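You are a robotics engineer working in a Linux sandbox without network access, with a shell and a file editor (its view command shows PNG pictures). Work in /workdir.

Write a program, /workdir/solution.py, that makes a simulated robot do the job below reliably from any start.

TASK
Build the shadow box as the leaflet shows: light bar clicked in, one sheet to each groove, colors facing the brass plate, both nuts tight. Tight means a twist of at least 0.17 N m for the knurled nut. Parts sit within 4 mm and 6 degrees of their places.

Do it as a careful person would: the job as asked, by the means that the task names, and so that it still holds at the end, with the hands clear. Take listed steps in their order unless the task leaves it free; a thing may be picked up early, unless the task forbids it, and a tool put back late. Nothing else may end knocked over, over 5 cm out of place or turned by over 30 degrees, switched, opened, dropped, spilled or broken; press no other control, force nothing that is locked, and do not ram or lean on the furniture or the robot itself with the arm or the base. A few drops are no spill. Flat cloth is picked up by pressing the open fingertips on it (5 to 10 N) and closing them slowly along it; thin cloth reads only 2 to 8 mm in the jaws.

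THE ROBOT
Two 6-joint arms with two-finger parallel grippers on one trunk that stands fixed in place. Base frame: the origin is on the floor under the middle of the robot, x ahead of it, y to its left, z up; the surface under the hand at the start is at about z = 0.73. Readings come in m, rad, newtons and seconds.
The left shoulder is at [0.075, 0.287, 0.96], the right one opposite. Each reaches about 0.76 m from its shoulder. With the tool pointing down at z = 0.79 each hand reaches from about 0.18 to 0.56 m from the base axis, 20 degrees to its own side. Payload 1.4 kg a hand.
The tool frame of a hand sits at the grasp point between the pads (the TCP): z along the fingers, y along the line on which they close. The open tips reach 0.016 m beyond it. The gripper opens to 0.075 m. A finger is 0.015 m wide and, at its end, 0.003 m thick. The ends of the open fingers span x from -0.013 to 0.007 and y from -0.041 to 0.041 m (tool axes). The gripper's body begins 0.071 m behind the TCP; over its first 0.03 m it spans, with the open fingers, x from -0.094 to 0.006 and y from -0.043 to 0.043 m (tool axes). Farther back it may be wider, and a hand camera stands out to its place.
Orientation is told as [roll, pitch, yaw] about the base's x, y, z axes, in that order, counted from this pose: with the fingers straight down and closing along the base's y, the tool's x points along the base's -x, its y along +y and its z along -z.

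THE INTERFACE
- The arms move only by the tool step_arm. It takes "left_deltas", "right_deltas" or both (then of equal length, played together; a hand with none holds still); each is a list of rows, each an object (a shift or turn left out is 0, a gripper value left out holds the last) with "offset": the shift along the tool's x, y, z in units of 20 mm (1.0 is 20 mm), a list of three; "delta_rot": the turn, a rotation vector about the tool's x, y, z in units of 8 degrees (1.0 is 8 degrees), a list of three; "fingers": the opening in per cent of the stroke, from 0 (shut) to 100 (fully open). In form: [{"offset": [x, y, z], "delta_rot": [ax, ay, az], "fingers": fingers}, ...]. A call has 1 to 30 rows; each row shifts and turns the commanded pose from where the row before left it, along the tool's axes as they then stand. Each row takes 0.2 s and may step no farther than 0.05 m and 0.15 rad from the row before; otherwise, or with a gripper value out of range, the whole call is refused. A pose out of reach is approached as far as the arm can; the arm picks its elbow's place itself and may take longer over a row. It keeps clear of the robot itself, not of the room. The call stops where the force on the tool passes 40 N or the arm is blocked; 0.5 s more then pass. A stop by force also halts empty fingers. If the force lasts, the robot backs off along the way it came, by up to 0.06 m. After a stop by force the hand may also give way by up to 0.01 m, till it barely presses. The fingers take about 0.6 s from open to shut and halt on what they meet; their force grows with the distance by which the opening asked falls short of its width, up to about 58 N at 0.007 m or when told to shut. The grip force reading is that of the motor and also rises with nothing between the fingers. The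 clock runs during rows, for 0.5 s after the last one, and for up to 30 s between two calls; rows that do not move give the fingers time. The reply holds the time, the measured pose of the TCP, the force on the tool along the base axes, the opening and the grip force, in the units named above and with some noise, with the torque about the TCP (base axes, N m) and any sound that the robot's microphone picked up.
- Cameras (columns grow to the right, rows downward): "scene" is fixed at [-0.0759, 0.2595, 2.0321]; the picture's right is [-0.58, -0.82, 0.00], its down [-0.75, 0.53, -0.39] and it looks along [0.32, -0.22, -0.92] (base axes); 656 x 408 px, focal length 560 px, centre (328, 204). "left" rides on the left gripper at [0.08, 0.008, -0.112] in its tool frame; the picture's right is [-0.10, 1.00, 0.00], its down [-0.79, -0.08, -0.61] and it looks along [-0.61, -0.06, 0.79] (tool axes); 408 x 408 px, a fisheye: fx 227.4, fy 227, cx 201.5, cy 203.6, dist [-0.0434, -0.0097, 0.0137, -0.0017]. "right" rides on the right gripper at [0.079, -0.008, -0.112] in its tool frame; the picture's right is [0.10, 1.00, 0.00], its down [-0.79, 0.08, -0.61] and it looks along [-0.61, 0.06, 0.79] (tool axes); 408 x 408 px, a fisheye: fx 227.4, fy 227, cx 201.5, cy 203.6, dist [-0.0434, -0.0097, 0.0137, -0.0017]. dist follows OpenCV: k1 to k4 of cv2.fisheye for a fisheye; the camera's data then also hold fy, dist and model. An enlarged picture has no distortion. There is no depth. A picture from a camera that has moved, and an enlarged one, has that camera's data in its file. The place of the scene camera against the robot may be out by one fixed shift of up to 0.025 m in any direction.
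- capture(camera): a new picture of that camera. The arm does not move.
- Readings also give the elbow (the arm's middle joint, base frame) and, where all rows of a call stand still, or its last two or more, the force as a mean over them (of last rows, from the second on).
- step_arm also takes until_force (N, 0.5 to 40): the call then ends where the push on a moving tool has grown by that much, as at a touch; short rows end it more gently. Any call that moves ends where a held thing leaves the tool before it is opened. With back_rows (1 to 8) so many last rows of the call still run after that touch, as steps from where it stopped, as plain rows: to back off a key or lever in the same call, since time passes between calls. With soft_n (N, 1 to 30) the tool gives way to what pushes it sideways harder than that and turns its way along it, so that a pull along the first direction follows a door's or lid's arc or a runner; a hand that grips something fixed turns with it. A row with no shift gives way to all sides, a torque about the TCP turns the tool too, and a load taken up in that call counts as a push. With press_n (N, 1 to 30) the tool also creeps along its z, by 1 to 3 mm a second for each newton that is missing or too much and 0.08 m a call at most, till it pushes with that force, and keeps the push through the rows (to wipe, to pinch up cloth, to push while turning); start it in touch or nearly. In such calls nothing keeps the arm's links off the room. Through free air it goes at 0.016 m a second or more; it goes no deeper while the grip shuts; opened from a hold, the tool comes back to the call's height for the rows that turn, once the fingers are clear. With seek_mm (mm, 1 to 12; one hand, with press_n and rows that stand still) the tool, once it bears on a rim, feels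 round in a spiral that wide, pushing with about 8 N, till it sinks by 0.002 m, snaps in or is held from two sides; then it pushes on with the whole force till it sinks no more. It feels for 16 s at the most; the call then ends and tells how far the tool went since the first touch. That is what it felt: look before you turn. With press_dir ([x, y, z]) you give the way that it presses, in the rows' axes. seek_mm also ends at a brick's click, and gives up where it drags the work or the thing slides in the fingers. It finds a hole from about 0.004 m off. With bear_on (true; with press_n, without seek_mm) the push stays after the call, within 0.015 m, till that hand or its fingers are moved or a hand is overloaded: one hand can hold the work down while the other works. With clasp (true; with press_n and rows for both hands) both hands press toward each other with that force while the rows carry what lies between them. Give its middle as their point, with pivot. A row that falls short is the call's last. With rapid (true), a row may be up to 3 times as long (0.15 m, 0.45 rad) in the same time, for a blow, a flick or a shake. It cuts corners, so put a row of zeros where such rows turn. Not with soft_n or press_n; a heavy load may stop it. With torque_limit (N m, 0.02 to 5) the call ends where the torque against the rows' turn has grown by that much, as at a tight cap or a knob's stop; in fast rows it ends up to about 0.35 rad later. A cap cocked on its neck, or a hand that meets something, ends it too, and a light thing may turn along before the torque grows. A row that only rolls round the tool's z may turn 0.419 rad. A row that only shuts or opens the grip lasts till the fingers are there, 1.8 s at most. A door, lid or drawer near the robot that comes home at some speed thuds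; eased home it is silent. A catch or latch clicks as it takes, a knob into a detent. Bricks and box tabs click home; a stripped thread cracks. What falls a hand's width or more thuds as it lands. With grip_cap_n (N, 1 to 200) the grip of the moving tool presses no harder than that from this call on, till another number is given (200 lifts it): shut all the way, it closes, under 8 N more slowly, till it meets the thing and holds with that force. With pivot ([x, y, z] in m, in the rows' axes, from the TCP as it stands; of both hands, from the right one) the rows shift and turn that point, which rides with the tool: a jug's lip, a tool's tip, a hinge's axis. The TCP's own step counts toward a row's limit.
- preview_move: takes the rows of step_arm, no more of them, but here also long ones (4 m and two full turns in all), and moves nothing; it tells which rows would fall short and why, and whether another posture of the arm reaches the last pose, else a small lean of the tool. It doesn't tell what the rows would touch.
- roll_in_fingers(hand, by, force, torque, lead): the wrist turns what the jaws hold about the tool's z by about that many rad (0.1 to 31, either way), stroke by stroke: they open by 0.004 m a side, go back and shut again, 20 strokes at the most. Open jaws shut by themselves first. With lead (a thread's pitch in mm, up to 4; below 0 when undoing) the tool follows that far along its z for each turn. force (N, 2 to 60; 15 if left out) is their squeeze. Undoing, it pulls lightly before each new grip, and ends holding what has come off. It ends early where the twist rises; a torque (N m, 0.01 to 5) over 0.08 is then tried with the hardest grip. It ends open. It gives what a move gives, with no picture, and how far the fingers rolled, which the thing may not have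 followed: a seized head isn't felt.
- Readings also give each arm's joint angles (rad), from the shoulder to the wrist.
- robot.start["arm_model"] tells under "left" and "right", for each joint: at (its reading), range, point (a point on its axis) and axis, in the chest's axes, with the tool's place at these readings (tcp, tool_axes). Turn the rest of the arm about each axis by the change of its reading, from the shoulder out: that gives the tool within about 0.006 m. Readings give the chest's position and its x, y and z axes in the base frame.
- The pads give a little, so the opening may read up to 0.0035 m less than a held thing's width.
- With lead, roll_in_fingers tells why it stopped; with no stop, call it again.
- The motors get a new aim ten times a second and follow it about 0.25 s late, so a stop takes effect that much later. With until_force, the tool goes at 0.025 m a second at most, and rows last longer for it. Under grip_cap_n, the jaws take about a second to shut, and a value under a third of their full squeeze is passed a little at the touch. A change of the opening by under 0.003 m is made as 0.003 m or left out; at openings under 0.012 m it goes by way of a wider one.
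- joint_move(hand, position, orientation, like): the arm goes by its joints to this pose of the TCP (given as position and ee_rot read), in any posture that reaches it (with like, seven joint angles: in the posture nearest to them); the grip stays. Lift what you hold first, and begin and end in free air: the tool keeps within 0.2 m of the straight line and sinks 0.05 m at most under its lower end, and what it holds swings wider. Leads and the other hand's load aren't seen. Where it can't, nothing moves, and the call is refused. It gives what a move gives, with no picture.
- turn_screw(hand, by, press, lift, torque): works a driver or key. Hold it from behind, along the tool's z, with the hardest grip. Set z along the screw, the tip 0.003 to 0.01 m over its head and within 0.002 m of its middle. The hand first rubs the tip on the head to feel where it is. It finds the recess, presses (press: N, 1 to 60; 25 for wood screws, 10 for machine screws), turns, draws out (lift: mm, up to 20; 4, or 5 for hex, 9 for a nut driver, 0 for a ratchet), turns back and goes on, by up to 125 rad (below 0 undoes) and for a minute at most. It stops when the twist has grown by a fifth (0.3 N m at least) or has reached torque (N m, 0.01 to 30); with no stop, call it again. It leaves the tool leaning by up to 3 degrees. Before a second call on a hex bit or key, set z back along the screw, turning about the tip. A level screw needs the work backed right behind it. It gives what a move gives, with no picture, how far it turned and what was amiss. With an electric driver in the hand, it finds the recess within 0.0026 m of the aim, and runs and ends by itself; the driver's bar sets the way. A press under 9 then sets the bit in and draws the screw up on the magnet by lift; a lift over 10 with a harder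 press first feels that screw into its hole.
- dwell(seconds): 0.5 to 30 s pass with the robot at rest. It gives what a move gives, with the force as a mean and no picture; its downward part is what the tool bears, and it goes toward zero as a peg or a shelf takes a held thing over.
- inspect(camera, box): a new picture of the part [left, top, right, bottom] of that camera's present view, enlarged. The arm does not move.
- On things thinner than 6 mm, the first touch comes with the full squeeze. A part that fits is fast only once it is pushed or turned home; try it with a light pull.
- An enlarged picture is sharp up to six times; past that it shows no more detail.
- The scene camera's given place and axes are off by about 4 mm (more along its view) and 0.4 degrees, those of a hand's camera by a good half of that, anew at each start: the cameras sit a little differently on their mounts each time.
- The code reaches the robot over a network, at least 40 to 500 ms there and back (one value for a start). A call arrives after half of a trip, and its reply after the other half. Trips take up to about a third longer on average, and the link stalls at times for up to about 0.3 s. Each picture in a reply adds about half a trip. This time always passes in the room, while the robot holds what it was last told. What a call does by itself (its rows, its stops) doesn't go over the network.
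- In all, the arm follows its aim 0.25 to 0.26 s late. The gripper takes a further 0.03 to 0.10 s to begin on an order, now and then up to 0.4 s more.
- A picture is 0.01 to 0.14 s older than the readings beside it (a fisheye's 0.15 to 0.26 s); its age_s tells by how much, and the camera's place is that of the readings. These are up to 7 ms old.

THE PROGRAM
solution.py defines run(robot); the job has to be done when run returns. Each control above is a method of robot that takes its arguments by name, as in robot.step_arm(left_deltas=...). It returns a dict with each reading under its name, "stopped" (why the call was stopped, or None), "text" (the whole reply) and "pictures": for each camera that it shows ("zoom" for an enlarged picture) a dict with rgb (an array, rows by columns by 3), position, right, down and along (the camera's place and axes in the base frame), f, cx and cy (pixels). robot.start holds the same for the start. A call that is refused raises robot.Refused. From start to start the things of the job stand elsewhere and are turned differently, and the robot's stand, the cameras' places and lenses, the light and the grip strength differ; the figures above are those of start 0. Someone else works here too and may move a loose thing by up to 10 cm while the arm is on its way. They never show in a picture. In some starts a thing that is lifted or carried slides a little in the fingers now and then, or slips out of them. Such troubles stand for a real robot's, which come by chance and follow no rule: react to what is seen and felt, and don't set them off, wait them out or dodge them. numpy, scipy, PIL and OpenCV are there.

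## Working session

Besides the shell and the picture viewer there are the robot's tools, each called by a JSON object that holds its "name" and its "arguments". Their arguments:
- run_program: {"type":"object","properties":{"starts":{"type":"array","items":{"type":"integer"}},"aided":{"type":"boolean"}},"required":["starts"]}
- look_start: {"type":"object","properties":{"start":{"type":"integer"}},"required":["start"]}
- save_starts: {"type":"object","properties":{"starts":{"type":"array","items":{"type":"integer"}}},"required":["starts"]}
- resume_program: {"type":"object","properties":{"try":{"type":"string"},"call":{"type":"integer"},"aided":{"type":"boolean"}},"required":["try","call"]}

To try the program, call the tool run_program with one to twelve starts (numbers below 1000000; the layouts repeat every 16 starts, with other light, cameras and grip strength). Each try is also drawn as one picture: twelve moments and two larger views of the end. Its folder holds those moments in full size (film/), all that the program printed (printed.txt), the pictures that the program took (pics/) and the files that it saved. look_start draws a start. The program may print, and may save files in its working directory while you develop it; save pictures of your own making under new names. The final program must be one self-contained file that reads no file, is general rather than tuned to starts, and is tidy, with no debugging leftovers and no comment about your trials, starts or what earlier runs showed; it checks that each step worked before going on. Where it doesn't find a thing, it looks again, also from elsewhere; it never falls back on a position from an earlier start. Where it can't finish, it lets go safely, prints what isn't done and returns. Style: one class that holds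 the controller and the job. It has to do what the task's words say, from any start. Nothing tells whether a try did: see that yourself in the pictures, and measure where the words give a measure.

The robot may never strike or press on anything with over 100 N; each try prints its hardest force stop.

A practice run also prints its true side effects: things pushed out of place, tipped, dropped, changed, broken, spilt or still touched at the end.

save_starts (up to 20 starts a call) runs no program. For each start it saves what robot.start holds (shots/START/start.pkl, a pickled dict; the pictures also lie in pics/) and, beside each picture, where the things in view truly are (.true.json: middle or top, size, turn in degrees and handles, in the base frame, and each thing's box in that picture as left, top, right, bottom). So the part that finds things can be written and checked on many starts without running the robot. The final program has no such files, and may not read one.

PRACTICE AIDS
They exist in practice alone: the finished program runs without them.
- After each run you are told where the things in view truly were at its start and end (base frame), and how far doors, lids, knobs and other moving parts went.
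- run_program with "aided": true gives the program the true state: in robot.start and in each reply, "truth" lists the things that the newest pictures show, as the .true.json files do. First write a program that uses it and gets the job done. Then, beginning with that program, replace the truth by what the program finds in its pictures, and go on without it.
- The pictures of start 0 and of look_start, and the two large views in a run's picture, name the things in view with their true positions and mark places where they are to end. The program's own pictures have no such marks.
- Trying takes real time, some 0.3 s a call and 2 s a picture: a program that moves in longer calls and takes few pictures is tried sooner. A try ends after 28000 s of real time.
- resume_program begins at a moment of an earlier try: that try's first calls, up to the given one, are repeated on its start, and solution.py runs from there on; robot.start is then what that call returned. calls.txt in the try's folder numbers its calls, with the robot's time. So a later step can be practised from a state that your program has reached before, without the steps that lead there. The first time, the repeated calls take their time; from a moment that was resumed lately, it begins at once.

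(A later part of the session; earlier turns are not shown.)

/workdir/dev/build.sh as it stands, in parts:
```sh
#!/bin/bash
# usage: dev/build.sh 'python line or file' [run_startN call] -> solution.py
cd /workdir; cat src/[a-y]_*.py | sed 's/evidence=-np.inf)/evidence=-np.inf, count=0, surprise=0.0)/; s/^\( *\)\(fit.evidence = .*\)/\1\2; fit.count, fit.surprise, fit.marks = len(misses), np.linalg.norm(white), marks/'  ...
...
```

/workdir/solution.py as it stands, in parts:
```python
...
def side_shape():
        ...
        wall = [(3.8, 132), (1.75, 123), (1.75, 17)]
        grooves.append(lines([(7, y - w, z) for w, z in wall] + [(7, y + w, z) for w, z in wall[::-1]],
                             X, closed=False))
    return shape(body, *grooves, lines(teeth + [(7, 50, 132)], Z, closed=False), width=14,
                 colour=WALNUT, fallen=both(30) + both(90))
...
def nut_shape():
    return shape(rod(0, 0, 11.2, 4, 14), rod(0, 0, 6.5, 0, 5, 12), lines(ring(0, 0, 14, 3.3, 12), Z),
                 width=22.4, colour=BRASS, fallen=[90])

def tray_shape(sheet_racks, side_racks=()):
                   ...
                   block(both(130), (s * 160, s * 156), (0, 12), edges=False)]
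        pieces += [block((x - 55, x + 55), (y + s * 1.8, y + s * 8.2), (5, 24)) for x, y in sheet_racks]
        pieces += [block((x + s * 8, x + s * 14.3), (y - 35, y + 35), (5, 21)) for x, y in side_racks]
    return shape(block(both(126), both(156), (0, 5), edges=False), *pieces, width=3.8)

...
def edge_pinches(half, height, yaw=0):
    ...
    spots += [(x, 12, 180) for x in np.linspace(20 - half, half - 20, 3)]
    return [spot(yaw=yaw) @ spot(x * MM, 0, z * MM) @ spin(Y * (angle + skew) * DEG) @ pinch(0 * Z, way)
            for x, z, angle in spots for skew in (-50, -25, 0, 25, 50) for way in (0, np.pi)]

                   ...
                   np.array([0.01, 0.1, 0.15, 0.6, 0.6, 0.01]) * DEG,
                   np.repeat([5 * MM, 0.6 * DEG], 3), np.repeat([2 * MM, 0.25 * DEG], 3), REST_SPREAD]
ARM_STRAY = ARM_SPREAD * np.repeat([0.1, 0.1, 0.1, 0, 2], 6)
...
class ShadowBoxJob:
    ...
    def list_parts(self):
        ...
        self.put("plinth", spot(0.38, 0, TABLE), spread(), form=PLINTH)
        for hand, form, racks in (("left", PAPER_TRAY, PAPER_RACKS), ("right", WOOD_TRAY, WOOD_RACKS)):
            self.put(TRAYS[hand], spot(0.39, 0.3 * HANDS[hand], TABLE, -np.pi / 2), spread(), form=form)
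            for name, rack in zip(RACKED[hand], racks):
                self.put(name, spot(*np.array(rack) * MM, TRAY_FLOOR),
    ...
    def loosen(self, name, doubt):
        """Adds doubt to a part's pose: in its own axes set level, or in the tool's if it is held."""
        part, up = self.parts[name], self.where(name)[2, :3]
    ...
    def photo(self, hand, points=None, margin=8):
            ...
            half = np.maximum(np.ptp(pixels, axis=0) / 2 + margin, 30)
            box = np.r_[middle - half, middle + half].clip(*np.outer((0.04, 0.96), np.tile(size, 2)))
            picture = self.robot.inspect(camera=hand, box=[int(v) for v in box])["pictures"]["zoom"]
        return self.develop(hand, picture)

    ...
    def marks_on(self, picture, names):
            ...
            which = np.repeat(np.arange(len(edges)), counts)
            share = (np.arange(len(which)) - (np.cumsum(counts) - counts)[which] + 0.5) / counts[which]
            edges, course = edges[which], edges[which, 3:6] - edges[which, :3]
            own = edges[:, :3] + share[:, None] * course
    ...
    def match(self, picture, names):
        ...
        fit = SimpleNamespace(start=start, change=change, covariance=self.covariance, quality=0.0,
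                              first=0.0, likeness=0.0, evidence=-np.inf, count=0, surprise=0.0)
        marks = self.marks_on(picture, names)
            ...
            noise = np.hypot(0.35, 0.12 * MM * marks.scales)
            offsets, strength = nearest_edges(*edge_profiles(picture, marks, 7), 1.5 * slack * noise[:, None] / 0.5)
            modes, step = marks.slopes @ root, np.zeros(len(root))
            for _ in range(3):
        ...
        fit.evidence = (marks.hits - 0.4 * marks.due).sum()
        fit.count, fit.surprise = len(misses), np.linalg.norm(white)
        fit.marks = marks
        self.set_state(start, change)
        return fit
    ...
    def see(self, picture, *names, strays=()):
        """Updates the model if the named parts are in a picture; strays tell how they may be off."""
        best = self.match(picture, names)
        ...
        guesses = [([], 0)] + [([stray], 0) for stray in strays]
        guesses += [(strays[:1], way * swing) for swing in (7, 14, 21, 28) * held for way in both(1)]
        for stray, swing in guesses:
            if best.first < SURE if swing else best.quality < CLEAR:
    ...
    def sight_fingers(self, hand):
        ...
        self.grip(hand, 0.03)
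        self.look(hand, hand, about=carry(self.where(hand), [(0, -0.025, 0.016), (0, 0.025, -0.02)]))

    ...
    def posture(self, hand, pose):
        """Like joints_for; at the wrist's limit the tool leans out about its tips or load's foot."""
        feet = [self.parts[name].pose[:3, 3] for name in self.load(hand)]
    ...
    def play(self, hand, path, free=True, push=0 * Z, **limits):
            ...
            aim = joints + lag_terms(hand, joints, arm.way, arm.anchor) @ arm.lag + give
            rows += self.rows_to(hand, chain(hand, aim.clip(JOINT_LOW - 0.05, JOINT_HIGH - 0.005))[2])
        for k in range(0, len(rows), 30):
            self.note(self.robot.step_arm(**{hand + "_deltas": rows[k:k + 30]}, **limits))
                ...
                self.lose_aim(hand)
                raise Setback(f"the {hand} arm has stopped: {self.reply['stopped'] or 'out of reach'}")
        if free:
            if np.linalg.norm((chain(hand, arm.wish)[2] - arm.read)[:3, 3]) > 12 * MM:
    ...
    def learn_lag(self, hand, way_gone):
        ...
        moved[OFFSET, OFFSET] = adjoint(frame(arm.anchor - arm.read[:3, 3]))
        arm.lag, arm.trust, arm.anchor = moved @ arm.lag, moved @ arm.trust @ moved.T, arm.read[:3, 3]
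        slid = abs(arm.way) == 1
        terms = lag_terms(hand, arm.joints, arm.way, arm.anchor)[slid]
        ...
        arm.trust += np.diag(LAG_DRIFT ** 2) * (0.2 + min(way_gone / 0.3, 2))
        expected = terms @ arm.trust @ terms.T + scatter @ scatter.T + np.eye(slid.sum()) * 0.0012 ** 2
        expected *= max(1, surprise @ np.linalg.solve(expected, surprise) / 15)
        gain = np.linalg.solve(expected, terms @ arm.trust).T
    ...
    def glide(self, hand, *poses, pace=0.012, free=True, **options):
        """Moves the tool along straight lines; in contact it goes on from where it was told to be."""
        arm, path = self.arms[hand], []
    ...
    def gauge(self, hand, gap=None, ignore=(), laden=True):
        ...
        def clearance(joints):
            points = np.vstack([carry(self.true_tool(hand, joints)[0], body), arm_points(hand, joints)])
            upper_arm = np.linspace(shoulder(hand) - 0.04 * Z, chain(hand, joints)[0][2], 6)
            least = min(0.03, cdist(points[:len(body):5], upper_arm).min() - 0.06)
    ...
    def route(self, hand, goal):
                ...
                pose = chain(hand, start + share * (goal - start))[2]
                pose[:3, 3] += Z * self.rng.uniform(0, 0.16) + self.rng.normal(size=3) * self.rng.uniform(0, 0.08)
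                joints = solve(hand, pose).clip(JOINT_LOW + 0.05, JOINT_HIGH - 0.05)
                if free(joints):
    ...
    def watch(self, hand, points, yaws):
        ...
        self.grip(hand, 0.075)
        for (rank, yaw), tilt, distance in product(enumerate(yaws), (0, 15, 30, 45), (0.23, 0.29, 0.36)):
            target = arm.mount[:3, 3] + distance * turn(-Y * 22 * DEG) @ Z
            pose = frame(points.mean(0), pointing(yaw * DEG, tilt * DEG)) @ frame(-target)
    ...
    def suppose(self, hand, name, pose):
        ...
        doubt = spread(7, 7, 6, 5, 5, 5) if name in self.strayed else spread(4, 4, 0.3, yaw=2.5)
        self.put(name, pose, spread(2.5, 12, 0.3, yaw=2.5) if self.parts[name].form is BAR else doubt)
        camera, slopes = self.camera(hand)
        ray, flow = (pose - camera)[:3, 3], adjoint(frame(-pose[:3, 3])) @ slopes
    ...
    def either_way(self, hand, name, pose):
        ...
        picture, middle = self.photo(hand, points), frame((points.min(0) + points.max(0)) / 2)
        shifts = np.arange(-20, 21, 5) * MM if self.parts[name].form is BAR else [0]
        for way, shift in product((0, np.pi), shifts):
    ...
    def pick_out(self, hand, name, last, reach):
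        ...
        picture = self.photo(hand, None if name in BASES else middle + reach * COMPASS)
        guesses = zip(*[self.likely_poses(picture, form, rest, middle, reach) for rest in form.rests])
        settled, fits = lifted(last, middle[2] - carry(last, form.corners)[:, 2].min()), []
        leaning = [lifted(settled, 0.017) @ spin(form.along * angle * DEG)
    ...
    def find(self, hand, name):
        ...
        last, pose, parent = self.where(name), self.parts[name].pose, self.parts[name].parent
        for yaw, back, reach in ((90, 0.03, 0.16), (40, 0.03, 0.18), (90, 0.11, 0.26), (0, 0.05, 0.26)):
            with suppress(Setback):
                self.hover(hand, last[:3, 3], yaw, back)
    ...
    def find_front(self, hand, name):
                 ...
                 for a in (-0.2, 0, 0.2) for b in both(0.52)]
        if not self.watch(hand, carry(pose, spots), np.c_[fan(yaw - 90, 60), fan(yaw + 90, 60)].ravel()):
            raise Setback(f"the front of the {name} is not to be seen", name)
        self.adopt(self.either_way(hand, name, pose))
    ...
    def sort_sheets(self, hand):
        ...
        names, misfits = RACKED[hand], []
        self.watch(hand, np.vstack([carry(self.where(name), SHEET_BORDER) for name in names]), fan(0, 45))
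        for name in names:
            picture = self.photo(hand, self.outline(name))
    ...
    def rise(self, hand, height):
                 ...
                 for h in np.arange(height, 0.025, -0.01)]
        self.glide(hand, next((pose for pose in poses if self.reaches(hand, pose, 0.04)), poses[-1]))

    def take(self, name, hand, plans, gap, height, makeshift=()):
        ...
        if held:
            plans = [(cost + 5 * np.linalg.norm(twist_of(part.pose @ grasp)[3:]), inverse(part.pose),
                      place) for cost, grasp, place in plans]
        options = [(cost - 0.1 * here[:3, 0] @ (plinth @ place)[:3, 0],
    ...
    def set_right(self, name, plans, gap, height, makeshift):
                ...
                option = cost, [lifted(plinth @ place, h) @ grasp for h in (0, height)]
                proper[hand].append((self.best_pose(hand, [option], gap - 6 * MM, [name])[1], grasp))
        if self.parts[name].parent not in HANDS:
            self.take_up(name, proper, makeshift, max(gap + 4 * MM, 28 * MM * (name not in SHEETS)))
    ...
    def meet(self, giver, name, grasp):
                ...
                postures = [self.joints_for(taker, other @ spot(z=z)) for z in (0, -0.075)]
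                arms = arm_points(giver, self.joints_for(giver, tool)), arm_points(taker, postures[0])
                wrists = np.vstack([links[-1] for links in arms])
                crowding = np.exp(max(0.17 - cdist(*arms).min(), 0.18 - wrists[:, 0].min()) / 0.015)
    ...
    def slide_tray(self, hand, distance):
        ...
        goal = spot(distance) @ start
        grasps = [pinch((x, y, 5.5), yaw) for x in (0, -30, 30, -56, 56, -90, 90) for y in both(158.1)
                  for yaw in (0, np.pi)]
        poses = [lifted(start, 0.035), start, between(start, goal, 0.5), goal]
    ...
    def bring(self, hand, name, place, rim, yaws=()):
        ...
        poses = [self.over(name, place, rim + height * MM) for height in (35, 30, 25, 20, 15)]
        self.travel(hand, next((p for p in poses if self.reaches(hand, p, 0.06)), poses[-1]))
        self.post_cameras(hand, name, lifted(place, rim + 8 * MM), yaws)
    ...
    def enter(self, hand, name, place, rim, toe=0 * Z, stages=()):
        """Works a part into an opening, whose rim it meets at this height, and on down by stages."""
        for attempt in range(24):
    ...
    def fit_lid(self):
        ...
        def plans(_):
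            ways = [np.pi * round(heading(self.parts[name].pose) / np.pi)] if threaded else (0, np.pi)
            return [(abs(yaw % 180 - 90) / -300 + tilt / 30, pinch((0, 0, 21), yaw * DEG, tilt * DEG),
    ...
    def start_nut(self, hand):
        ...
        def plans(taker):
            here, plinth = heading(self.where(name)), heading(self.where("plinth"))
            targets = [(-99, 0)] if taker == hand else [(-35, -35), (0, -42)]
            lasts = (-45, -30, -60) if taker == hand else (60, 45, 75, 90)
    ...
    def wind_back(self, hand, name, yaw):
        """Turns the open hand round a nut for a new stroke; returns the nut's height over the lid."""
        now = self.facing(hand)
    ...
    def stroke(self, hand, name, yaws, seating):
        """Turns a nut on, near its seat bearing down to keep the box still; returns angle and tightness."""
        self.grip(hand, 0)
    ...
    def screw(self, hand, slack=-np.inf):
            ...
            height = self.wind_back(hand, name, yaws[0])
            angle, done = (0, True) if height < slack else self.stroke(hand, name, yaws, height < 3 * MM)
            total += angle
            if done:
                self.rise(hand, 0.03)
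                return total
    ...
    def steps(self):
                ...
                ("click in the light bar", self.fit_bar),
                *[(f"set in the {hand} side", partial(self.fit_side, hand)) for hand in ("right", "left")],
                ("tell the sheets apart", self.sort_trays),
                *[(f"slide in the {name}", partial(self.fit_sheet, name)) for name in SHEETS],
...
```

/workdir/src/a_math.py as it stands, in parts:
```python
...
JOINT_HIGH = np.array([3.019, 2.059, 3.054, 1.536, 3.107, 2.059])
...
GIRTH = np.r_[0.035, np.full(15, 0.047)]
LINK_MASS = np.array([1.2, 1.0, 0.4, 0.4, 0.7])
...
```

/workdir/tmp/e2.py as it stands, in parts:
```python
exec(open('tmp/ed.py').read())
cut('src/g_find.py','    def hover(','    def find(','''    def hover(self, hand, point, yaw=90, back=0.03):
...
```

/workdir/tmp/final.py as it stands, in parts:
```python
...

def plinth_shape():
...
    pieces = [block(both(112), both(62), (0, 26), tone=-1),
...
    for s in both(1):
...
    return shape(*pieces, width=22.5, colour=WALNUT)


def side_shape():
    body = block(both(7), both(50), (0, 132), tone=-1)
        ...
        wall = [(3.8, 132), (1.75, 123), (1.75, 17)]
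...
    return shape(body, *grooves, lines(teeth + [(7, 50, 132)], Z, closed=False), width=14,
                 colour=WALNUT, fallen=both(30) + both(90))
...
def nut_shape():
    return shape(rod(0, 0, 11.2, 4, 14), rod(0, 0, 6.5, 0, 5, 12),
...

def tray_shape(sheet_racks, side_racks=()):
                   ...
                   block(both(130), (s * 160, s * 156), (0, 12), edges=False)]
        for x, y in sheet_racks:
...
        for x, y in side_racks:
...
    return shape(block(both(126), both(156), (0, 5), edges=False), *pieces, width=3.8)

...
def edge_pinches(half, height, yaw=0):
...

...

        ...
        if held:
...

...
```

```bash
cd /workdir && rm -rf tmp/src_055 && cp -r src tmp/src_055 && cat > tmp/e1.py <<'E'
exec(open('tmp/ed.py').read())
B,D,M,F,G,H,I,J,K=['src/'+n+'.py' for n in 'b_shapes d_filter e_motion f_plan g_find h_hold i_seat j_steps k_main'.split()]
cut(B,'def plinth_shape','def side_shape','''def plinth_shape():
    plate = [(x, -62.6, z) for x, z in ((-35, 6), (35, 6), (35, 20), (-35, 20))]
    pieces = [block(both(112), both(62), (0, 26), tone=-1),
              rectangle(both(60.4), (30.45, 39.55), 26), lines(plate, -Y)]
    for s in both(1):
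        rings = [ring(s * 99, 0, z, radius, 16) for z, radius in ((25, 3), (164.5, 3), (167, 1.5))]
        pieces += [rectangle((s * 71, s * 85.5), both(50.25), 26), solid(np.vstack(rings))]
    return shape(*pieces, width=22.5, colour=WALNUT)


''')
sub(B,'''        grooves.append(lines([(7, y - w, z) for w, z in wall] + [(7, y + w, z) for w, z in wall[::-1]],
                             X, closed=False))
''','''        groove = [(7, y - w, z) for w, z in wall] + [(7, y + w, z) for w, z in wall[::-1]]
        grooves.append(lines(groove, X, closed=False))
''')
sub(B,'''    return shape(rod(0, 0, 11.2, 4, 14), rod(0, 0, 6.5, 0, 5, 12), lines(ring(0, 0, 14, 3.3, 12), Z),
                 width=22.4, colour=BRASS, fallen=[90])''','''    return shape(rod(0, 0, 11.2, 4, 14), rod(0, 0, 6.5, 0, 5, 12),
                 lines(ring(0, 0, 14, 3.3, 12), Z), width=22.4, colour=BRASS, fallen=[90])''')
sub(B,'''        pieces += [block((x - 55, x + 55), (y + s * 1.8, y + s * 8.2), (5, 24)) for x, y in sheet_racks]
        pieces += [block((x + s * 8, x + s * 14.3), (y - 35, y + 35), (5, 21)) for x, y in side_racks]
''','''        for x, y in sheet_racks:
            pieces.append(block((x - 55, x + 55), (y + s * 1.8, y + s * 8.2), (5, 24)))
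        for x, y in side_racks:
            pieces.append(block((x + s * 8, x + s * 14.3), (y - 35, y + 35), (5, 21)))
''')
sub(B,'''    return [spot(yaw=yaw) @ spot(x * MM, 0, z * MM) @ spin(Y * (angle + skew) * DEG) @ pinch(0 * Z, way)
            for x, z, angle in spots for skew in (-50, -25, 0, 25, 50) for way in (0, np.pi)]''','''    return [spot(yaw=yaw) @ spot(x * MM, 0, z * MM) @ spin(Y * (angle + skew) * DEG)
            @ pinch(0 * Z, way)
            for x, z, angle in spots for skew in (-50, -25, 0, 25, 50) for way in (0, np.pi)]''')
sub(D,'''                   np.repeat([5 * MM, 0.6 * DEG], 3), np.repeat([2 * MM, 0.25 * DEG], 3), REST_SPREAD]''','''                   np.repeat([5 * MM, 0.6 * DEG], 3),
                   np.repeat([2 * MM, 0.25 * DEG], 3),
                   REST_SPREAD]''')
sub(D,'''        for hand, form, racks in (("left", PAPER_TRAY, PAPER_RACKS), ("right", WOOD_TRAY, WOOD_RACKS)):
            self.put(TRAYS[hand], spot(0.39, 0.3 * HANDS[hand], TABLE, -np.pi / 2), spread(), form=form)
''','''        for hand, form, racks in zip(HANDS, (PAPER_TRAY, WOOD_TRAY), (PAPER_RACKS, WOOD_RACKS)):
            beside = spot(0.39, 0.3 * HANDS[hand], TABLE, -np.pi / 2)
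            self.put(TRAYS[hand], beside, spread(), form=form)
''')
sub(D,"Adds doubt to a part's pose: in its own axes set level, or in the tool's if it is held.","Adds doubt to a part's pose, in its own axes set level or, if held, in the tool's.")
sub(D,'''            box = np.r_[middle - half, middle + half].clip(*np.outer((0.04, 0.96), np.tile(size, 2)))
            picture = self.robot.inspect(camera=hand, box=[int(v) for v in box])["pictures"]["zoom"]
''','''            box = np.clip([middle - half, middle + half], 0.04 * size, 0.96 * size).astype(int)
            picture = self.robot.inspect(camera=hand, box=box.ravel().tolist())["pictures"]["zoom"]
''')
sub(D,'''            share = (np.arange(len(which)) - (np.cumsum(counts) - counts)[which] + 0.5) / counts[which]
''','''            rank = np.arange(len(which)) - (np.cumsum(counts) - counts)[which]
            share = (rank + 0.5) / counts[which]
''')
sub(D,'''            offsets, strength = nearest_edges(*edge_profiles(picture, marks, 7), 1.5 * slack * noise[:, None] / 0.5)
''','''            profiles = edge_profiles(picture, marks, 7)
            offsets, strength = nearest_edges(*profiles, 3 * slack * noise[:, None])
''')
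sub(D,"Updates the model if the named parts are in a picture; strays tell how they may be off.","Updates the model if the parts are in a picture; strays tell how they may be off.")
sub(D,'''        guesses += [(strays[:1], way * swing) for swing in (7, 14, 21, 28) * held for way in both(1)]
''','''        if held:
            guesses += [(strays[:1], way * swing) for swing in (7, 14, 21, 28) for way in both(1)]
''')
sub(D,'''        self.look(hand, hand, about=carry(self.where(hand), [(0, -0.025, 0.016), (0, 0.025, -0.02)]))''','''        tips = carry(self.where(hand), [(0, -0.025, 0.016), (0, 0.025, -0.02)])
        self.look(hand, hand, about=tips)''')
sub(D,', evidence=-np.inf, count=0, surprise=0.0)',', evidence=-np.inf)')
sub(D,'''        fit.count, fit.surprise = len(misses), np.linalg.norm(white)
        fit.marks = marks
''','')
sub(M,"Like joints_for; at the wrist's limit the tool leans out about its tips or load's foot.","Like joints_for; at the wrist's limit the tool leans about its tips or load's foot.")
sub(M,'''            rows += self.rows_to(hand, chain(hand, aim.clip(JOINT_LOW - 0.05, JOINT_HIGH - 0.005))[2])
''','''            aim = aim.clip(JOINT_LOW - 0.05, JOINT_HIGH - 0.005)
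            rows += self.rows_to(hand, chain(hand, aim)[2])
''')
sub(M,'''                raise Setback(f"the {hand} arm has stopped: {self.reply['stopped'] or 'out of reach'}")
''','''                reason = self.reply["stopped"] or "out of reach"
                raise Setback(f"the {hand} arm has stopped: {reason}")
''')
sub(M,'''        arm.lag, arm.trust, arm.anchor = moved @ arm.lag, moved @ arm.trust @ moved.T, arm.read[:3, 3]
''','''        arm.lag, arm.trust = moved @ arm.lag, moved @ arm.trust @ moved.T
        arm.anchor = arm.read[:3, 3]
''')
sub(M,'''        expected = terms @ arm.trust @ terms.T + scatter @ scatter.T + np.eye(slid.sum()) * 0.0012 ** 2
''','''        noise = scatter @ scatter.T + np.eye(slid.sum()) * 0.0012 ** 2
        expected = terms @ arm.trust @ terms.T + noise
''')
sub(M,"Moves the tool along straight lines; in contact it goes on from where it was told to be.","Moves the tool along straight lines; in contact it goes on from its last aim.")
cut(F,'        links = arm_points(other','        body = [hand_shape','''        links = arm_points(other, self.arms[other].joints)
        fixed = [*self.furniture, *zip(links - GIRTH[:, None], links + GIRTH[:, None])]
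        if self.missing & set(BASES):
            fixed.append([(0, -2, 0), (2, 2, TABLE + 0.18)])
        world = [(np.eye(4), np.array(fixed))]
        for name, form in self.things().items():
            if name not in (hand, *load, *ignore):
                growth = np.array([[-0.02], [0.02]]) * (name == other)
                world.append((inverse(self.where(name)), form.boxes + growth))
''')
sub(F,'''            points = np.vstack([carry(self.true_tool(hand, joints)[0], body), arm_points(hand, joints)])
''','''            tool = self.true_tool(hand, joints)[0]
            points = np.vstack([carry(tool, body), arm_points(hand, joints)])
''')
sub(F,'''                pose[:3, 3] += Z * self.rng.uniform(0, 0.16) + self.rng.normal(size=3) * self.rng.uniform(0, 0.08)
''','''                pose[:3, 3] += Z * self.rng.uniform(0, 0.16)
                pose[:3, 3] += self.rng.normal(size=3) * self.rng.uniform(0, 0.08)
''')
sub(F,'''        for (rank, yaw), tilt, distance in product(enumerate(yaws), (0, 15, 30, 45), (0.23, 0.29, 0.36)):
''','''        tilts, distances = (0, 15, 30, 45), (0.23, 0.29, 0.36)
        for (rank, yaw), tilt, distance in product(enumerate(yaws), tilts, distances):
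''')
sub(G,'''        self.put(name, pose, spread(2.5, 12, 0.3, yaw=2.5) if self.parts[name].form is BAR else doubt)
''','''        self.put(name, pose, spread(2.5, 12, 0.3, yaw=2.5) if name == "light bar" else doubt)
''')
sub(G,'if self.parts[name].form is BAR else [0]','if name == "light bar" else [0]')
sub(G,'''        guesses = zip(*[self.likely_poses(picture, form, rest, middle, reach) for rest in form.rests])
''','''        guesses = zip(*[self.likely_poses(picture, form, rest, middle, reach)
                        for rest in form.rests])
''')
sub(G,'''        for yaw, back, reach in ((90, 0.03, 0.16), (40, 0.03, 0.18), (90, 0.11, 0.26), (0, 0.05, 0.26)):
''','''        views = (90, 0.03, 0.16), (40, 0.03, 0.18), (90, 0.11, 0.26), (0, 0.05, 0.26)
        for yaw, back, reach in views:
''')
sub(G,'''        if not self.watch(hand, carry(pose, spots), np.c_[fan(yaw - 90, 60), fan(yaw + 90, 60)].ravel()):
''','''        yaws = np.c_[fan(yaw - 90, 60), fan(yaw + 90, 60)].ravel()
        if not self.watch(hand, carry(pose, spots), yaws):
''')
sub(G,'''        self.watch(hand, np.vstack([carry(self.where(name), SHEET_BORDER) for name in names]), fan(0, 45))
''','''        borders = np.vstack([carry(self.where(name), SHEET_BORDER) for name in names])
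        self.watch(hand, borders, fan(0, 45))
''')
sub(H,'''        self.glide(hand, next((pose for pose in poses if self.reaches(hand, pose, 0.04)), poses[-1]))
''','''        self.glide(hand, self.first_reached(hand, poses, 0.04))
''')
sub(I,'next((p for p in poses if self.reaches(hand, p, 0.06)), poses[-1])','self.first_reached(hand, poses, 0.06)')
sub(M,'''    def rows_to(''','''    def first_reached(self, hand, poses, room):
        return next((pose for pose in poses if self.reaches(hand, pose, room)), poses[-1])

    def rows_to(''')
sub(H,'''            plans = [(cost + 5 * np.linalg.norm(twist_of(part.pose @ grasp)[3:]), inverse(part.pose),
                      place) for cost, grasp, place in plans]''','''            plans = [(cost + 5 * np.linalg.norm(twist_of(part.pose @ grasp)[3:]),
                      inverse(part.pose), place) for cost, grasp, place in plans]''')
sub(H,'''                proper[hand].append((self.best_pose(hand, [option], gap - 6 * MM, [name])[1], grasp))
''','''                _, cost = self.best_pose(hand, [option], gap - 6 * MM, [name])
                proper[hand].append((cost, grasp))
''')
sub(H,'''                arms = arm_points(giver, self.joints_for(giver, tool)), arm_points(taker, postures[0])
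''','''                arms = (arm_points(giver, self.joints_for(giver, tool)),
                        arm_points(taker, postures[0]))
''')
cut(H,'            plans = []\n            for hand in HANDS:\n                ways','            _, hand, grasp, poses = min','''            ways, plans = [], []
            for side, midway, share in product(both(1), (0.33, 0.36, 0.39, 0.42), (1, 0.5)):
                grasp = pinch((-20 * side, 50.8, 20.7), np.pi / 2 * (1 - side))
                poses = [spot(max(midway, x - 0.12), y, TABLE, heading(pose) + share * angle * k)
                         for k in np.linspace(0, 1, 9)] + [goal] * (share == 1)
                ways.append((1 - share + abs(midway - pose[0, 3]), grasp, poses))
            starts = [lifted(pose, 0.025), pose]
            options = [(cost, [lifted(stage @ grasp, 0.01) for stage in starts + poses])
                       for cost, grasp, poses in ways]
            for hand in HANDS:
                number, cost = self.best_pose(hand, options, 0.028, ["plinth"])
                plans.append((cost, hand, *ways[number][1:]))
''')
sub(H,'''        grasps = [pinch((x, y, 5.5), yaw) for x in (0, -30, 30, -56, 56, -90, 90) for y in both(158.1)
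                  for yaw in (0, np.pi)]''','''        grasps = [pinch((x, y, 5.5), yaw) for x in (0, -30, 30, -56, 56, -90, 90)
                  for y in both(158.1) for yaw in (0, np.pi)]''')
sub(I,"Works a part into an opening, whose rim it meets at this height, and on down by stages.","Works a part into an opening, whose rim it meets at this height, and down by stages.")
cut(J,'            ways = [np.pi * round','        name, threaded','''            standing = np.pi * round(heading(self.parts[name].pose) / np.pi)
            return [(abs(yaw % 180 - 90) / -300 + tilt / 30,
                     pinch((0, 0, 21), yaw * DEG, tilt * DEG), spot(z=140 * MM, yaw=way))
                    for yaw in range(0, 360, 15) for tilt in (0, 10)
                    for way in ([standing] if threaded else (0, np.pi))]

''')
cut(J,'            targets = [(-99, 0)]','        name, side = NUTS','''            targets = [(-99, 0)] if taker == hand else [(-35, -35), (0, -42)]
            lasts = (-45, -30, -60) if taker == hand else (60, 45, 75, 90)
            return [(0.1 * k + tilt / 20,
                     pinch((0, 0, 3 + tilt / 10), first * DEG - here, tilt * DEG),
                     spot(x * MM * side, y * MM, LID_TOP, (last * side - first) * DEG + skew))
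                    for first in range(-90, 91, 15) for tilt in (0, 25)
                    for k, last in enumerate(lasts) for x, y in targets]

''')
sub(J,'''            here, plinth = heading(self.where(name)), heading(self.where("plinth"))
''','''            here = heading(self.where(name))
            skew = here - heading(self.where("plinth"))
''')
sub(J,"Turns the open hand round a nut for a new stroke; returns the nut's height over the lid.","Turns the open hand round a nut for a new stroke; returns its height over the lid.")
sub(J,'''Turns a nut on, near its seat bearing down to keep the box still; returns angle and tightness."""''','''Turns a nut on; returns the angle and whether it is tight.

        While the nut seats, the hand bears down on it, which keeps the box from turning along.
        """''')
sub(J,'''            angle, done = (0, True) if height < slack else self.stroke(hand, name, yaws, height < 3 * MM)
            total += angle
            if done:
''','''            done = height < slack
            if not done:
                angle, done = self.stroke(hand, name, yaws, height < 3 * MM)
                total += angle
            if done:
''')
sub(K,'''                *[(f"set in the {hand} side", partial(self.fit_side, hand)) for hand in ("right", "left")],
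''','''                ("set in the right side", partial(self.fit_side, "right")),
                ("set in the left side", partial(self.fit_side, "left")),
''')
sub('src/a_math.py','GIRTH = np','# How far the arm reaches out round each of arm_points.\nGIRTH = np')
sub('dev/build.sh','cat src/[a-y]_*.py dev/dbg.py dev/devjob.py > solution.py','''cat src/[a-y]_*.py | sed 's/evidence=-np.inf)/evidence=-np.inf, count=0, surprise=0.0)/; s/^\\( *\\)\\(fit.evidence = .*\\)/\\1\\2; fit.count, fit.surprise, fit.marks = len(misses), np.linalg.norm(white), marks/' | cat - dev/dbg.py dev/devjob.py > solution.py''')
E
python3 tmp/e1.py; awk 'length>100{print FILENAME":"FNR": "$0}' src/*.py; cat src/[a-y]_*.py > tmp/final.py; python3 - <<'E'
import re,ast
s=open('/workdir/tmp/final.py').read()
print([s[:m.start()].count('\n') for m in re.finditer(r'\n\n\n\n',s)], [s[:m.start()].count('\n') for m in re.finditer(r'\n\n\n    ',s)], [s[:m.start()].count('\n') for m in re.finditer(r'[^\n]\n\n(def |class |# ---)',s)])
t=ast.parse(s)
names=set(re.findall(r'def (\w+)',s))|{n.id for st in t.body if isinstance(st,ast.Assign) for tg in st.targets for n in ast.walk(tg) if isinstance(n,ast.Name)}|{a.asname or a.name for st in t.body if isinstance(st,(ast.Import,ast.ImportFrom)) for a in st.names}
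print('unused',[n for n in names if len(re.findall(r'\b'+n+r'\b',s))<2])
for f in ast.walk(t):
    if isinstance(f,ast.FunctionDef):
        st={n.id for n in ast.walk(f) if isinstance(n,ast.Name) and isinstance(n.ctx,ast.Store)}|{a.arg for a in f.args.args}
        ld={n.id for n in ast.walk(f) if isinstance(n,ast.Name) and isinstance(n.ctx,ast.Load)}
        if st-ld-{'_','self'}:print(f.name,st-ld-{'_','self'})
E
cat dev/off.py | head
```

```text
[215] [] [25, 219, 405, 407]
unused []
import pickle,json,time,glob,sys
exec(''.join(open(f).read() for f in sorted(glob.glob('/workdir/src/[a-y]_*.py'))+['/workdir/dev/dbg.py']))
def forms(n):
    if n=="scene": return None
    if n=='plinth': return PLINTH
    if 'side' in n: return SIDE
    if 'nut' in n: return NUT
    if n=='lid': return LID
    if n.endswith('bar'): return BAR
    if n=='paper tray': return PAPER_TRAY
```

```bash
cd /workdir && python3 - <<'E'
s=open('src/a_math.py').read().rstrip('\n')+'\n';open('src/a_math.py','w').write(s)
for f in ('src/b_shapes.py','src/c_vision.py'):
    s='\n\n'+open(f).read().lstrip('\n');open(f,'w').write(s)
E
cat src/[a-y]_*.py > tmp/final.py; grep -n -B3 -A1 '^# ------' tmp/final.py | cut -c1-80; (python3 tmp/dry.py 0 4 > tmp/d1.txt 2>&1 &  python3 tmp/dry.py 9 13 > tmp/d2.txt 2>&1; wait); cat tmp/d1.txt tmp/d2.txt; dev/build.sh ''
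```

```text
23-COMPASS = np.array([X, Y, -X, -Y])
24-
25-
26:# ---------------------------------------------------------------- rigid moti
27-
--
101-    return np.sqrt((gaps.clip(0) ** 2).sum(-1)) + gaps.max(-1).clip(None, 0)
102-
103-
104:# ---------------------------------------------------------------- the arms
105-
--
216-                 np.diag(torques / STIFFNESS)[:, 1:3], motions[2] / STIFFNES
217-
218-
219:# ---------------------------------------------------------------- shapes (m
220-
--
405-LEAFLET = np.array([[(0.225 + 0.035 * k, -0.33, 0), (0.5, 0.3, 0.8 + 0.067 *
406-
407-
408:# ---------------------------------------------------------------- pictures
409-
--
559-        blur /= 1.3
560-
561-
562:# ---------------------------------------------------------------- the job
563-
0: rows 2987 52s | !tight release light bar -1.1
4: rows 3153 53s
9: rows 3239 69s | !tight light bar 0.3 | !tight light bar -12.0
13: rows 2862 66s | !tight release light bar -3.6
built
```

```bash
cd /workdir && cat src/[a-y]_*.py > solution.py && python3 -m py_compile solution.py && wc solution.py
```

```text
  2062  12367 102854 solution.py
```

{"name": "run_program", "arguments": {"starts": [63]}}

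```text
start 63: the program crashed; ended at 907 s after 401 calls; force stops 0; side effects: none; picture: runs/055_start63/film.png
truly, at the start (base frame, m): shadow box plinth middle [0.366, -0.026, 0.813], turned -83.0 degrees; grooved side middle [0.285, 0.195, 0.801], turned -90.0 degrees; grooved side middle [0.435, 0.195, 0.801], turned -90.0 degrees; rabbit paper-cut middle [0.362, 0.328, 0.791], turned -90.0 degrees; cat paper-cut middle [0.486, 0.328, 0.791], turned -90.0 degrees; squirrel paper-cut middle [0.238, 0.328, 0.791], turned -90.0 degrees; fir paper-cut middle [0.424, 0.328, 0.791], turned -90.0 degrees; moon paper-cut middle [0.299, 0.328, 0.791], turned -90.0 degrees; front pane middle [0.434, -0.296, 0.791], turned -89.0 degrees; back board middle [0.484, -0.295, 0.791], turned -89.0 degrees; shadow box lid middle [0.271, -0.298, 0.753], turned -89.0 degrees; light bar middle [0.378, -0.297, 0.744], turned -89.0 degrees; knurled nut middle [0.395, -0.194, 0.742], turned 5.0 degrees; knurled nut middle [0.38, -0.398, 0.742], turned 91.0 degrees; woodwork tray middle [0.354, -0.297, 0.742], turned -89.0 degrees; paper-cut tray middle [0.36, 0.29, 0.742], turned -90.0 degrees
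truly, at the end (base frame, m): shadow box plinth middle [0.277, -0.001, 0.813], turned -92.0 degrees; grooved side middle [0.279, 0.077, 0.805], turned -92.0 degrees; grooved side middle [0.274, -0.079, 0.805], turned 88.0 degrees; rabbit paper-cut middle [0.362, 0.328, 0.791], turned -90.0 degrees; cat paper-cut middle [0.382, -0.001, 0.746], turned -92.0 degrees; squirrel paper-cut middle [0.276, -0.001, 0.813], turned -92.0 degrees; fir paper-cut middle [0.29, -0.001, 0.813], turned -92.0 degrees; moon paper-cut middle [0.304, -0.003, 0.813], turned -92.0 degrees; front pane middle [0.434, -0.296, 0.791], turned -89.0 degrees; back board middle [0.318, -0.002, 0.813], turned -92.0 degrees; shadow box lid middle [0.271, -0.298, 0.753], turned -89.0 degrees; knurled nut middle [0.395, -0.193, 0.742], turned 4.0 degrees; knurled nut middle [0.38, -0.398, 0.742], turned 91.0 degrees; shadow box leaflet middle [0.67, 0.028, 0.863], turned -101.0 degrees; paper-cut tray middle [0.36, 0.29, 0.742], turned -90.0 degrees; woodwork tray middle [0.354, -0.297, 0.742], turned -89.0 degrees
Setback: the right arm has stopped: stopped in row 6 (right hand): the held thing left the tool; the commanded pose is now the measured one.
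Setback: the left arm has stopped: stopped in row 15 (left hand): the held thing left the tool; the commanded pose is now the measured one.
Traceback (most recent call last):
  File "solution.py", line 2062, in run
    ShadowBoxJob(robot).run()
    ~~~~~~~~~~~~~~~~~~~~~~~^^
  File "solution.py", line 2051, in run
    while steps and self.attempt(steps[0][1]):
                    ~~~~~~~~~~~~^^^^^^^^^^^^^
  File "solution.py", line 2031, in attempt
    step()
    ~~~~^^
  File "solution.py", line 1844, in fit_sheet
    hand, _ = self.take(name, "left", plans, 20 * MM, 0.122, edge_pinches(76.4, 112))
              ~~~~~~~~~^^^^^^^^^^^^^^^^^^^^^^^^^^^^^^^^^^^^^^^^^^^^^^^^^^^^^^^^^^^^^^
  File "solution.py", line 1469, in take
    self.begin(name)
    ~~~~~~~~~~^^^^^^
  File "solution.py", line 1395, in begin
    self.find(self.nearer_hand(name), name)
    ~~~~~~~~~^^^^^^^^^^^^^^^^^^^^^^^^^^^^^^
  File "solution.py", line 1314, in find
    fit = self.pick_out(hand, name, last, reach)
  File "solution.py", line 1289, in pick_out
    fits.append(self.either_way(hand, name, lifted(pose, rise)))
                ~~~~~~~~~~~~~~~^^^^^^^^^^^^^^^^^^^^^^^^^^^^^^^^
  File "solution.py", line 1252, in either_way
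    return max(fits, key=lambda fit: fit.evidence)
ValueError: max() iterable argument is empty
```

View /workdir/runs/055_start63/film.png

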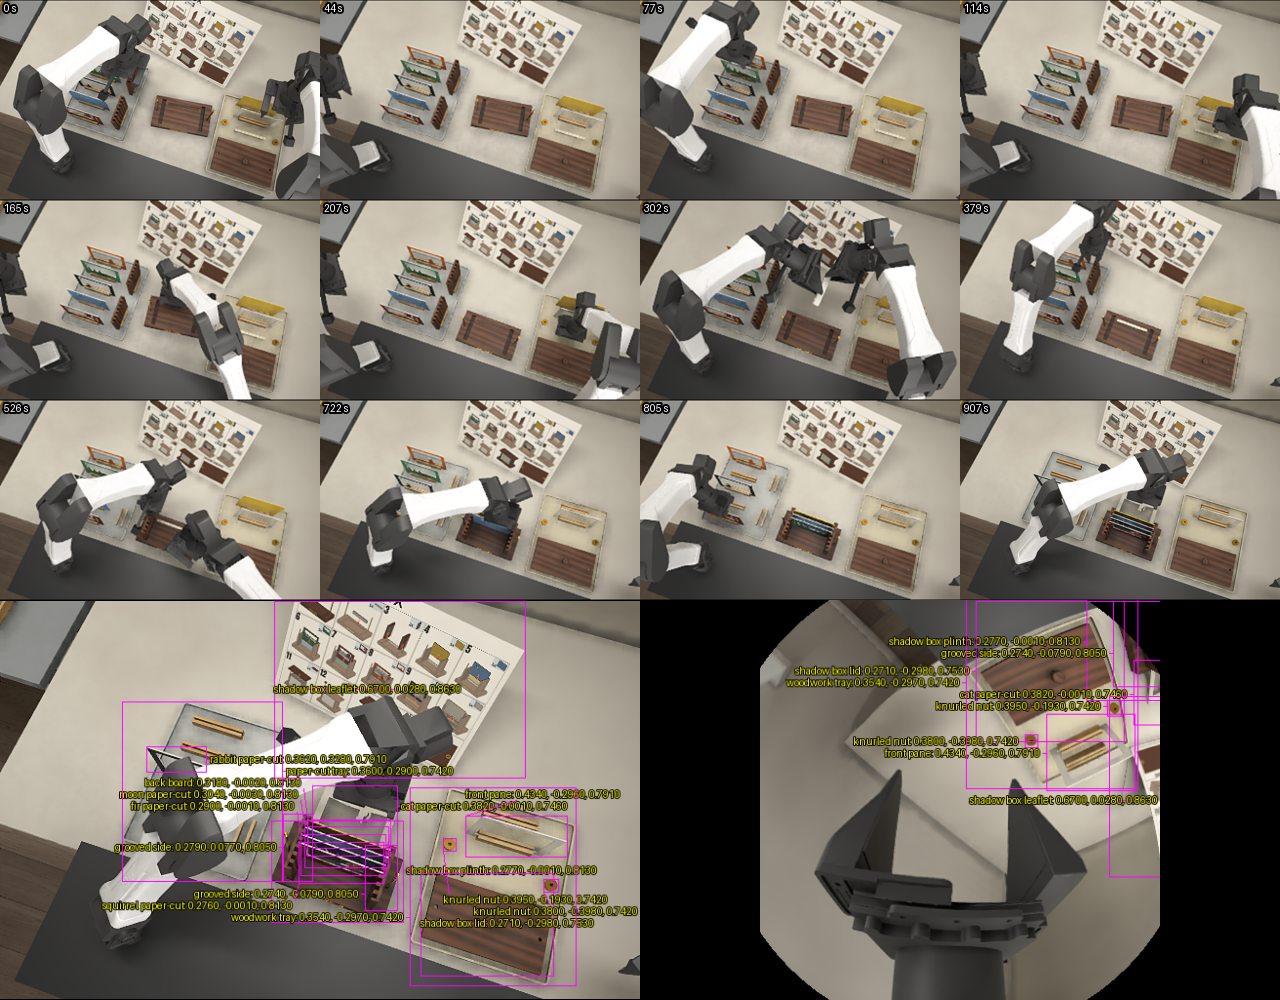

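```bash
cd /workdir && ls runs/055_start63 runs/055_start63/film; ls runs/055_start63/pics | grep png | tail -8; grep -n "left the tool" runs/055_start63/calls.txt | cut -c1-200; tail -22 runs/055_start63/calls.txt | cut -c1-170
```

```text
runs/055_start63:
calls.txt
film
film.png
pics
printed.txt
solution.py

runs/055_start63/film:
00_0s.png
01_44s.png
02_77s.png
03_114s.png
04_165s.png
05_207s.png
06_302s.png
07_379s.png
08_526s.png
09_722s.png
10_805s.png
11_907s.png
446_zoom.png
447_zoom.png
448_zoom.png
449_zoom.png
450_zoom.png
451_zoom.png
452_zoom.png
453_zoom.png
380 872.2 s step_arm
381 872.7 s inspect
382 875.7 s step_arm
383 876.1 s inspect
384 879.3 s step_arm
385 880.8 s step_arm
386 882.2 s step_arm
387 885.9 s step_arm
388 890.6 s step_arm
389 891.9 s step_arm
390 894.4 s step_arm
391 895.8 s step_arm
392 897.0 s step_arm
393 899.7 s step_arm
394 900.3 s inspect
395 901.0 s inspect
396 901.8 s inspect
397 902.7 s inspect
398 903.6 s inspect
399 904.6 s inspect
400 905.9 s inspect
401 906.9 s inspect
```

```bash
cd /workdir && python3 - <<'E'
import cv2,glob,numpy as np
fs=sorted(glob.glob('runs/055_start63/pics/*.png'))[-12:]
ims=[cv2.putText(cv2.resize(cv2.imread(f),(300,300)),f[-12:],(5,15),0,.5,(255,0,255)) for f in fs]
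cv2.imwrite('tmp/m.png',np.vstack([np.hstack(ims[i:i+4]) for i in (0,4,8)]))
E
for d in runs/0[34][0-9]_start* runs/05*_start*; do [ -f $d/log.txt ] && grep -q DROPPED $d/log.txt && continue; [ -f $d/log.txt ] && grep -h '^!!.*\(left the tool\|slipped\)' $d/log.txt | sed "s|^!! |${d#runs/} |; s/: the .* arm has stopped: stopped in//; s/(.*measured one//" | cut -c1-120; done; for d in runs/0[34][0-9]_start* runs/05*_start*; do grep -l 'slide in the front pane: check' $d/log.txt 2>/dev/null; done | sed 's/.*start//; s|/.*||' | sort -n | uniq | wc -l
```

```text
039_start28 left side row 6  @fit_side>take_side>take>rise>glide>play>play
039_start28 right nut row 6  @start_nut>bring>bring>travel>swing>play>play
039_start28 right nut row 2  @start_nut>take_nut>take>rise>glide>play>play
039_start36 right side row 5  @fit_side>set_down>bring>bring>travel>swing>play>play
041_start38 right nut row 8  @start_nut>bring>bring>travel>swing>play>play
046_start47 left side row 7  @fit_side>take_to>take>rise>glide>play>play
054_start61 left nut row 7  @start_nut>take_to>take>rise>glide>play>play
43
```

View /workdir/tmp/m.png

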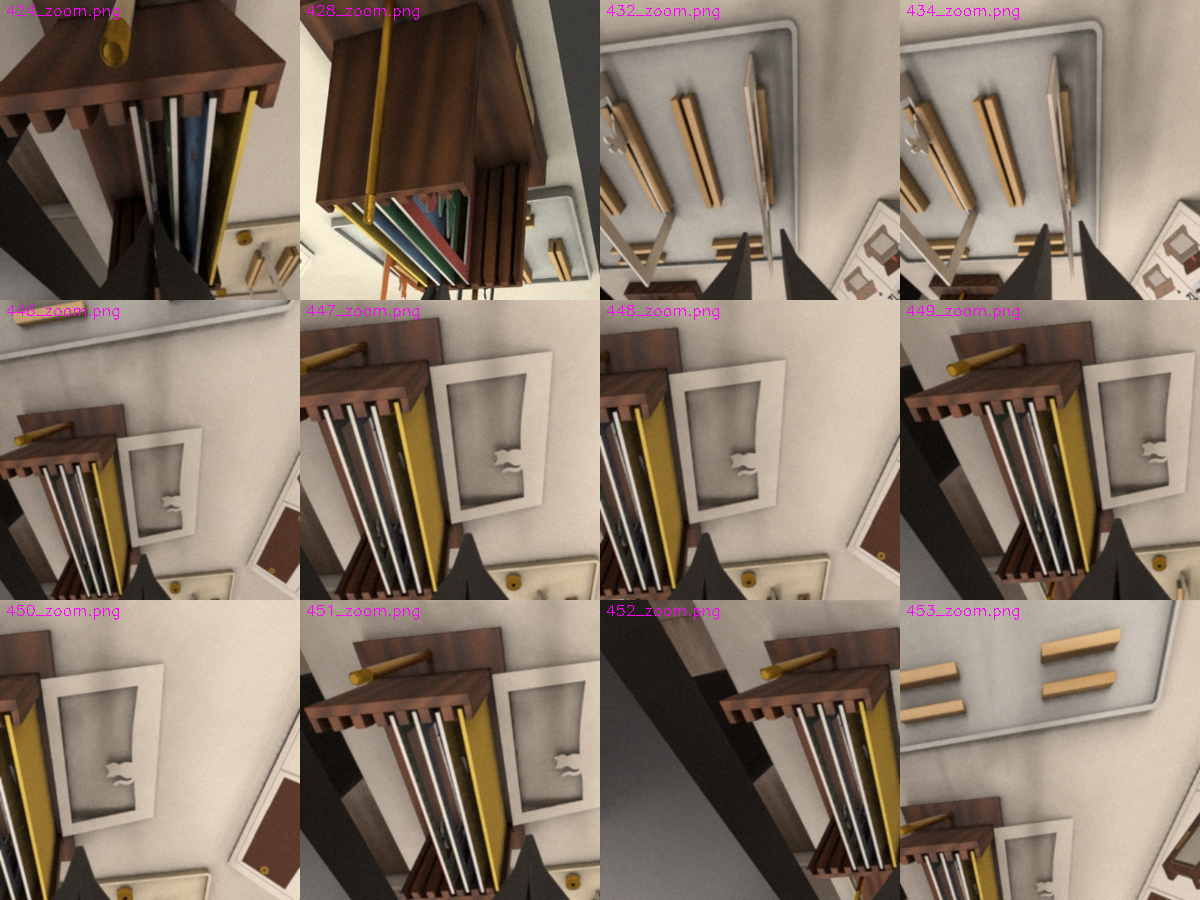

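```bash
cd /workdir && cat tmp/w.py dev/rec.py 2>/dev/null | head -50; grep -n -A1 'watch' runs/054_start61/log.txt | grep 'see' | cut -c1-70; grep '^==' runs/054_start61/log.txt
```

```text
import sys,cv2,numpy as np;sys.path.insert(0,'/workdir/tmp')
from rec import *
# w.py ncols scale run:sel,sel ... [raw] : pictures with the best fit's marks
n=int(sys.argv[1]);S=int(408*float(sys.argv[2]));ims=[]
for a in sys.argv[3:]:
  if a=='raw': continue
  run,ws=a.split('=');L=records(run.replace('_','_start'));sel=[]
  for w in ws.split(','):
    if w[0].isdigit() or w[0]=='-':
        a=w.split(':');sel+=[i%len(L) for i in range(int(a[0]),int(a[-1])+1)]
    else: sel+=[i for i,l in enumerate(L) if l['tag']==w]
  for i in sel:
    im=pic(L[i])['rgb'][...,::-1];k=S/max(im.shape[:2])
    im=cv2.resize((255*(im/255.)**.8).astype(np.uint8),None,fx=k,fy=k,interpolation=cv2.INTER_CUBIC)
    for f in sorted(L[i].get('fits',[]),key=lambda f:f['q'])[-1:] if 'raw' not in sys.argv else []:
        if f['px'] is not None:
            for p,h in zip(f['px'],f['hits']): cv2.circle(im,(int(p[0]*k*16-8),int(p[1]*k*16-8)),12,(0,255,0) if h>.4 else (0,0,255),-1,cv2.LINE_AA,4)
    im=np.pad(im,((0,S-im.shape[0]),(0,S-im.shape[1]),(0,0)));cv2.putText(im,f"{run[4:]}:{i} {L[i]['cam'][0]} {L[i]['tag']}",(4,16),0,.5,(255,0,255),1);ims.append(im)
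ims+=[ims[0]*0]*(-len(ims)%n)
cv2.imwrite('/workdir/tmp/m.png',np.vstack([np.hstack(ims[i:i+n]) for i in range(0,len(ims),n)]))
100- see[64] left q0.54/0.77 n622 s2.0 light bar [ 6.  -2.7  3.4] [-0.
181- see[73] left q0.82 n1114 s3.8 right side [-1.5 -5.7 -4.7] [-4.36 
232- see[82] right q0.67/0.69/0.65/0.67/0.69/0.39/0.41/0.26/0.16/0.12/
270- see[89] left q0.94 n176 s1.3 moon [-0.   1.7  0.2] [-2.23  0.03  
280- see[94] right q0.70/0.70 n190 s0.7 back board [-0.8  0.4 -0.4] [-
299- see[98] left q0.72/0.88 n863 s1.7 back board [0.7 0.9 0.7] [ 0.3 
352- see[107] right q0.70/0.62/0.64/0.61 n769 s2.7 moon [-4.2 -0.2 -0.
404- see[116] right q0.76 n721 s3.3 fir [-0.1 -0.5 -3.8] [-0.88 -0.2  
457- see[125] right q0.74/0.74/0.63/0.69 n658 s0.6 squirrel [-0.5  0.1
508- see[134] left q0.73/0.73/0.72/0.73 n510 s1.1 cat [ 0.8 -0.1  0.3]
552- see[140] left q0.73/0.72/0.73/0.73 n481 s0.5 rabbit [-0.   0.  -0
598- see[146] left q0.71/0.71/0.67/0.66 n537 s2.3 front pane [-0.6 -2.
651- see[155] left q0.73/0.73/0.74/0.74 n595 s2.1 lid [ 3.3 -1.5 -0.5]
== find the parts: checkpoint 88 t=99 cpu=12
== turn the plinth: checkpoint 117 t=144 cpu=14
== click in the light bar: checkpoint 151 t=206 cpu=17
== set in the right side: checkpoint 199 t=300 cpu=23
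== set in the left side: checkpoint 230 t=360 cpu=30
== tell the sheets apart: checkpoint 243 t=375 cpu=31
== slide in the back board: checkpoint 273 t=430 cpu=34
== slide in the moon: checkpoint 304 t=490 cpu=39
== slide in the fir: checkpoint 334 t=543 cpu=42
== slide in the squirrel: checkpoint 364 t=601 cpu=47
== slide in the cat: checkpoint 389 t=645 cpu=52
== slide in the rabbit: checkpoint 414 t=691 cpu=57
== slide in the front pane: checkpoint 445 t=756 cpu=63
== put on the lid: checkpoint 472 t=810 cpu=67
== start the right nut: checkpoint 492 t=844 cpu=71
== run down the right nut: checkpoint 578 t=1043 cpu=75
== before recovery (): checkpoint 588 t=1060 cpu=77
== start the left nut: checkpoint 639 t=1142 cpu=85
== tighten the nuts: checkpoint 881 t=1576 cpu=93
== put the trays back: checkpoint 883 t=1583 cpu=94
```

```bash
cd /workdir && cat dev/e24.py; cat > dev/e25.py <<'E'
ROWS = {'back board': 9, 'front pane': 27, 'cat': 9, 'fir': 26, 'moon': 31, 'squirrel': 6, 'rabbit': 14}
def body(j):
    for name, k in ROWS.items():
        DROPS[name] = [k]; j.tag = name
        try: j.fit_sheet(name)
        except Setback as e: say('!! %s: %s' % (name, e))
        try:
            j.recover(()); p = j.where(name)[:3, 3]; h = j.nearer_hand(name)
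            t = [t for t in j.robot.truth if name in t['name']]
            j.hover(h, p); j.photo(h, np.r_[p[:2], .74] + .17 * COMPASS)
            say('@@', name, 'from', np.round(p / MM), [(t['centre'], t.get('yaw'), t.get('tilt'), t.get('foot_top_z')) for t in j.robot.truth if name in t['name']], j.shots - 1)
            j.park(h)
        except Setback as e: say('!! %s: %s' % (name, e))
    j.check('dropped')
E
dev/build.sh dev/e25.py 054_start61 243
```

```text
def body(j):
    steps = dict(j.steps())
    j.recover(('light bar',))
    print(j.attempt(steps['click in the light bar']))
    j.park_both(); j.robot.capture(camera='scene')
built
```

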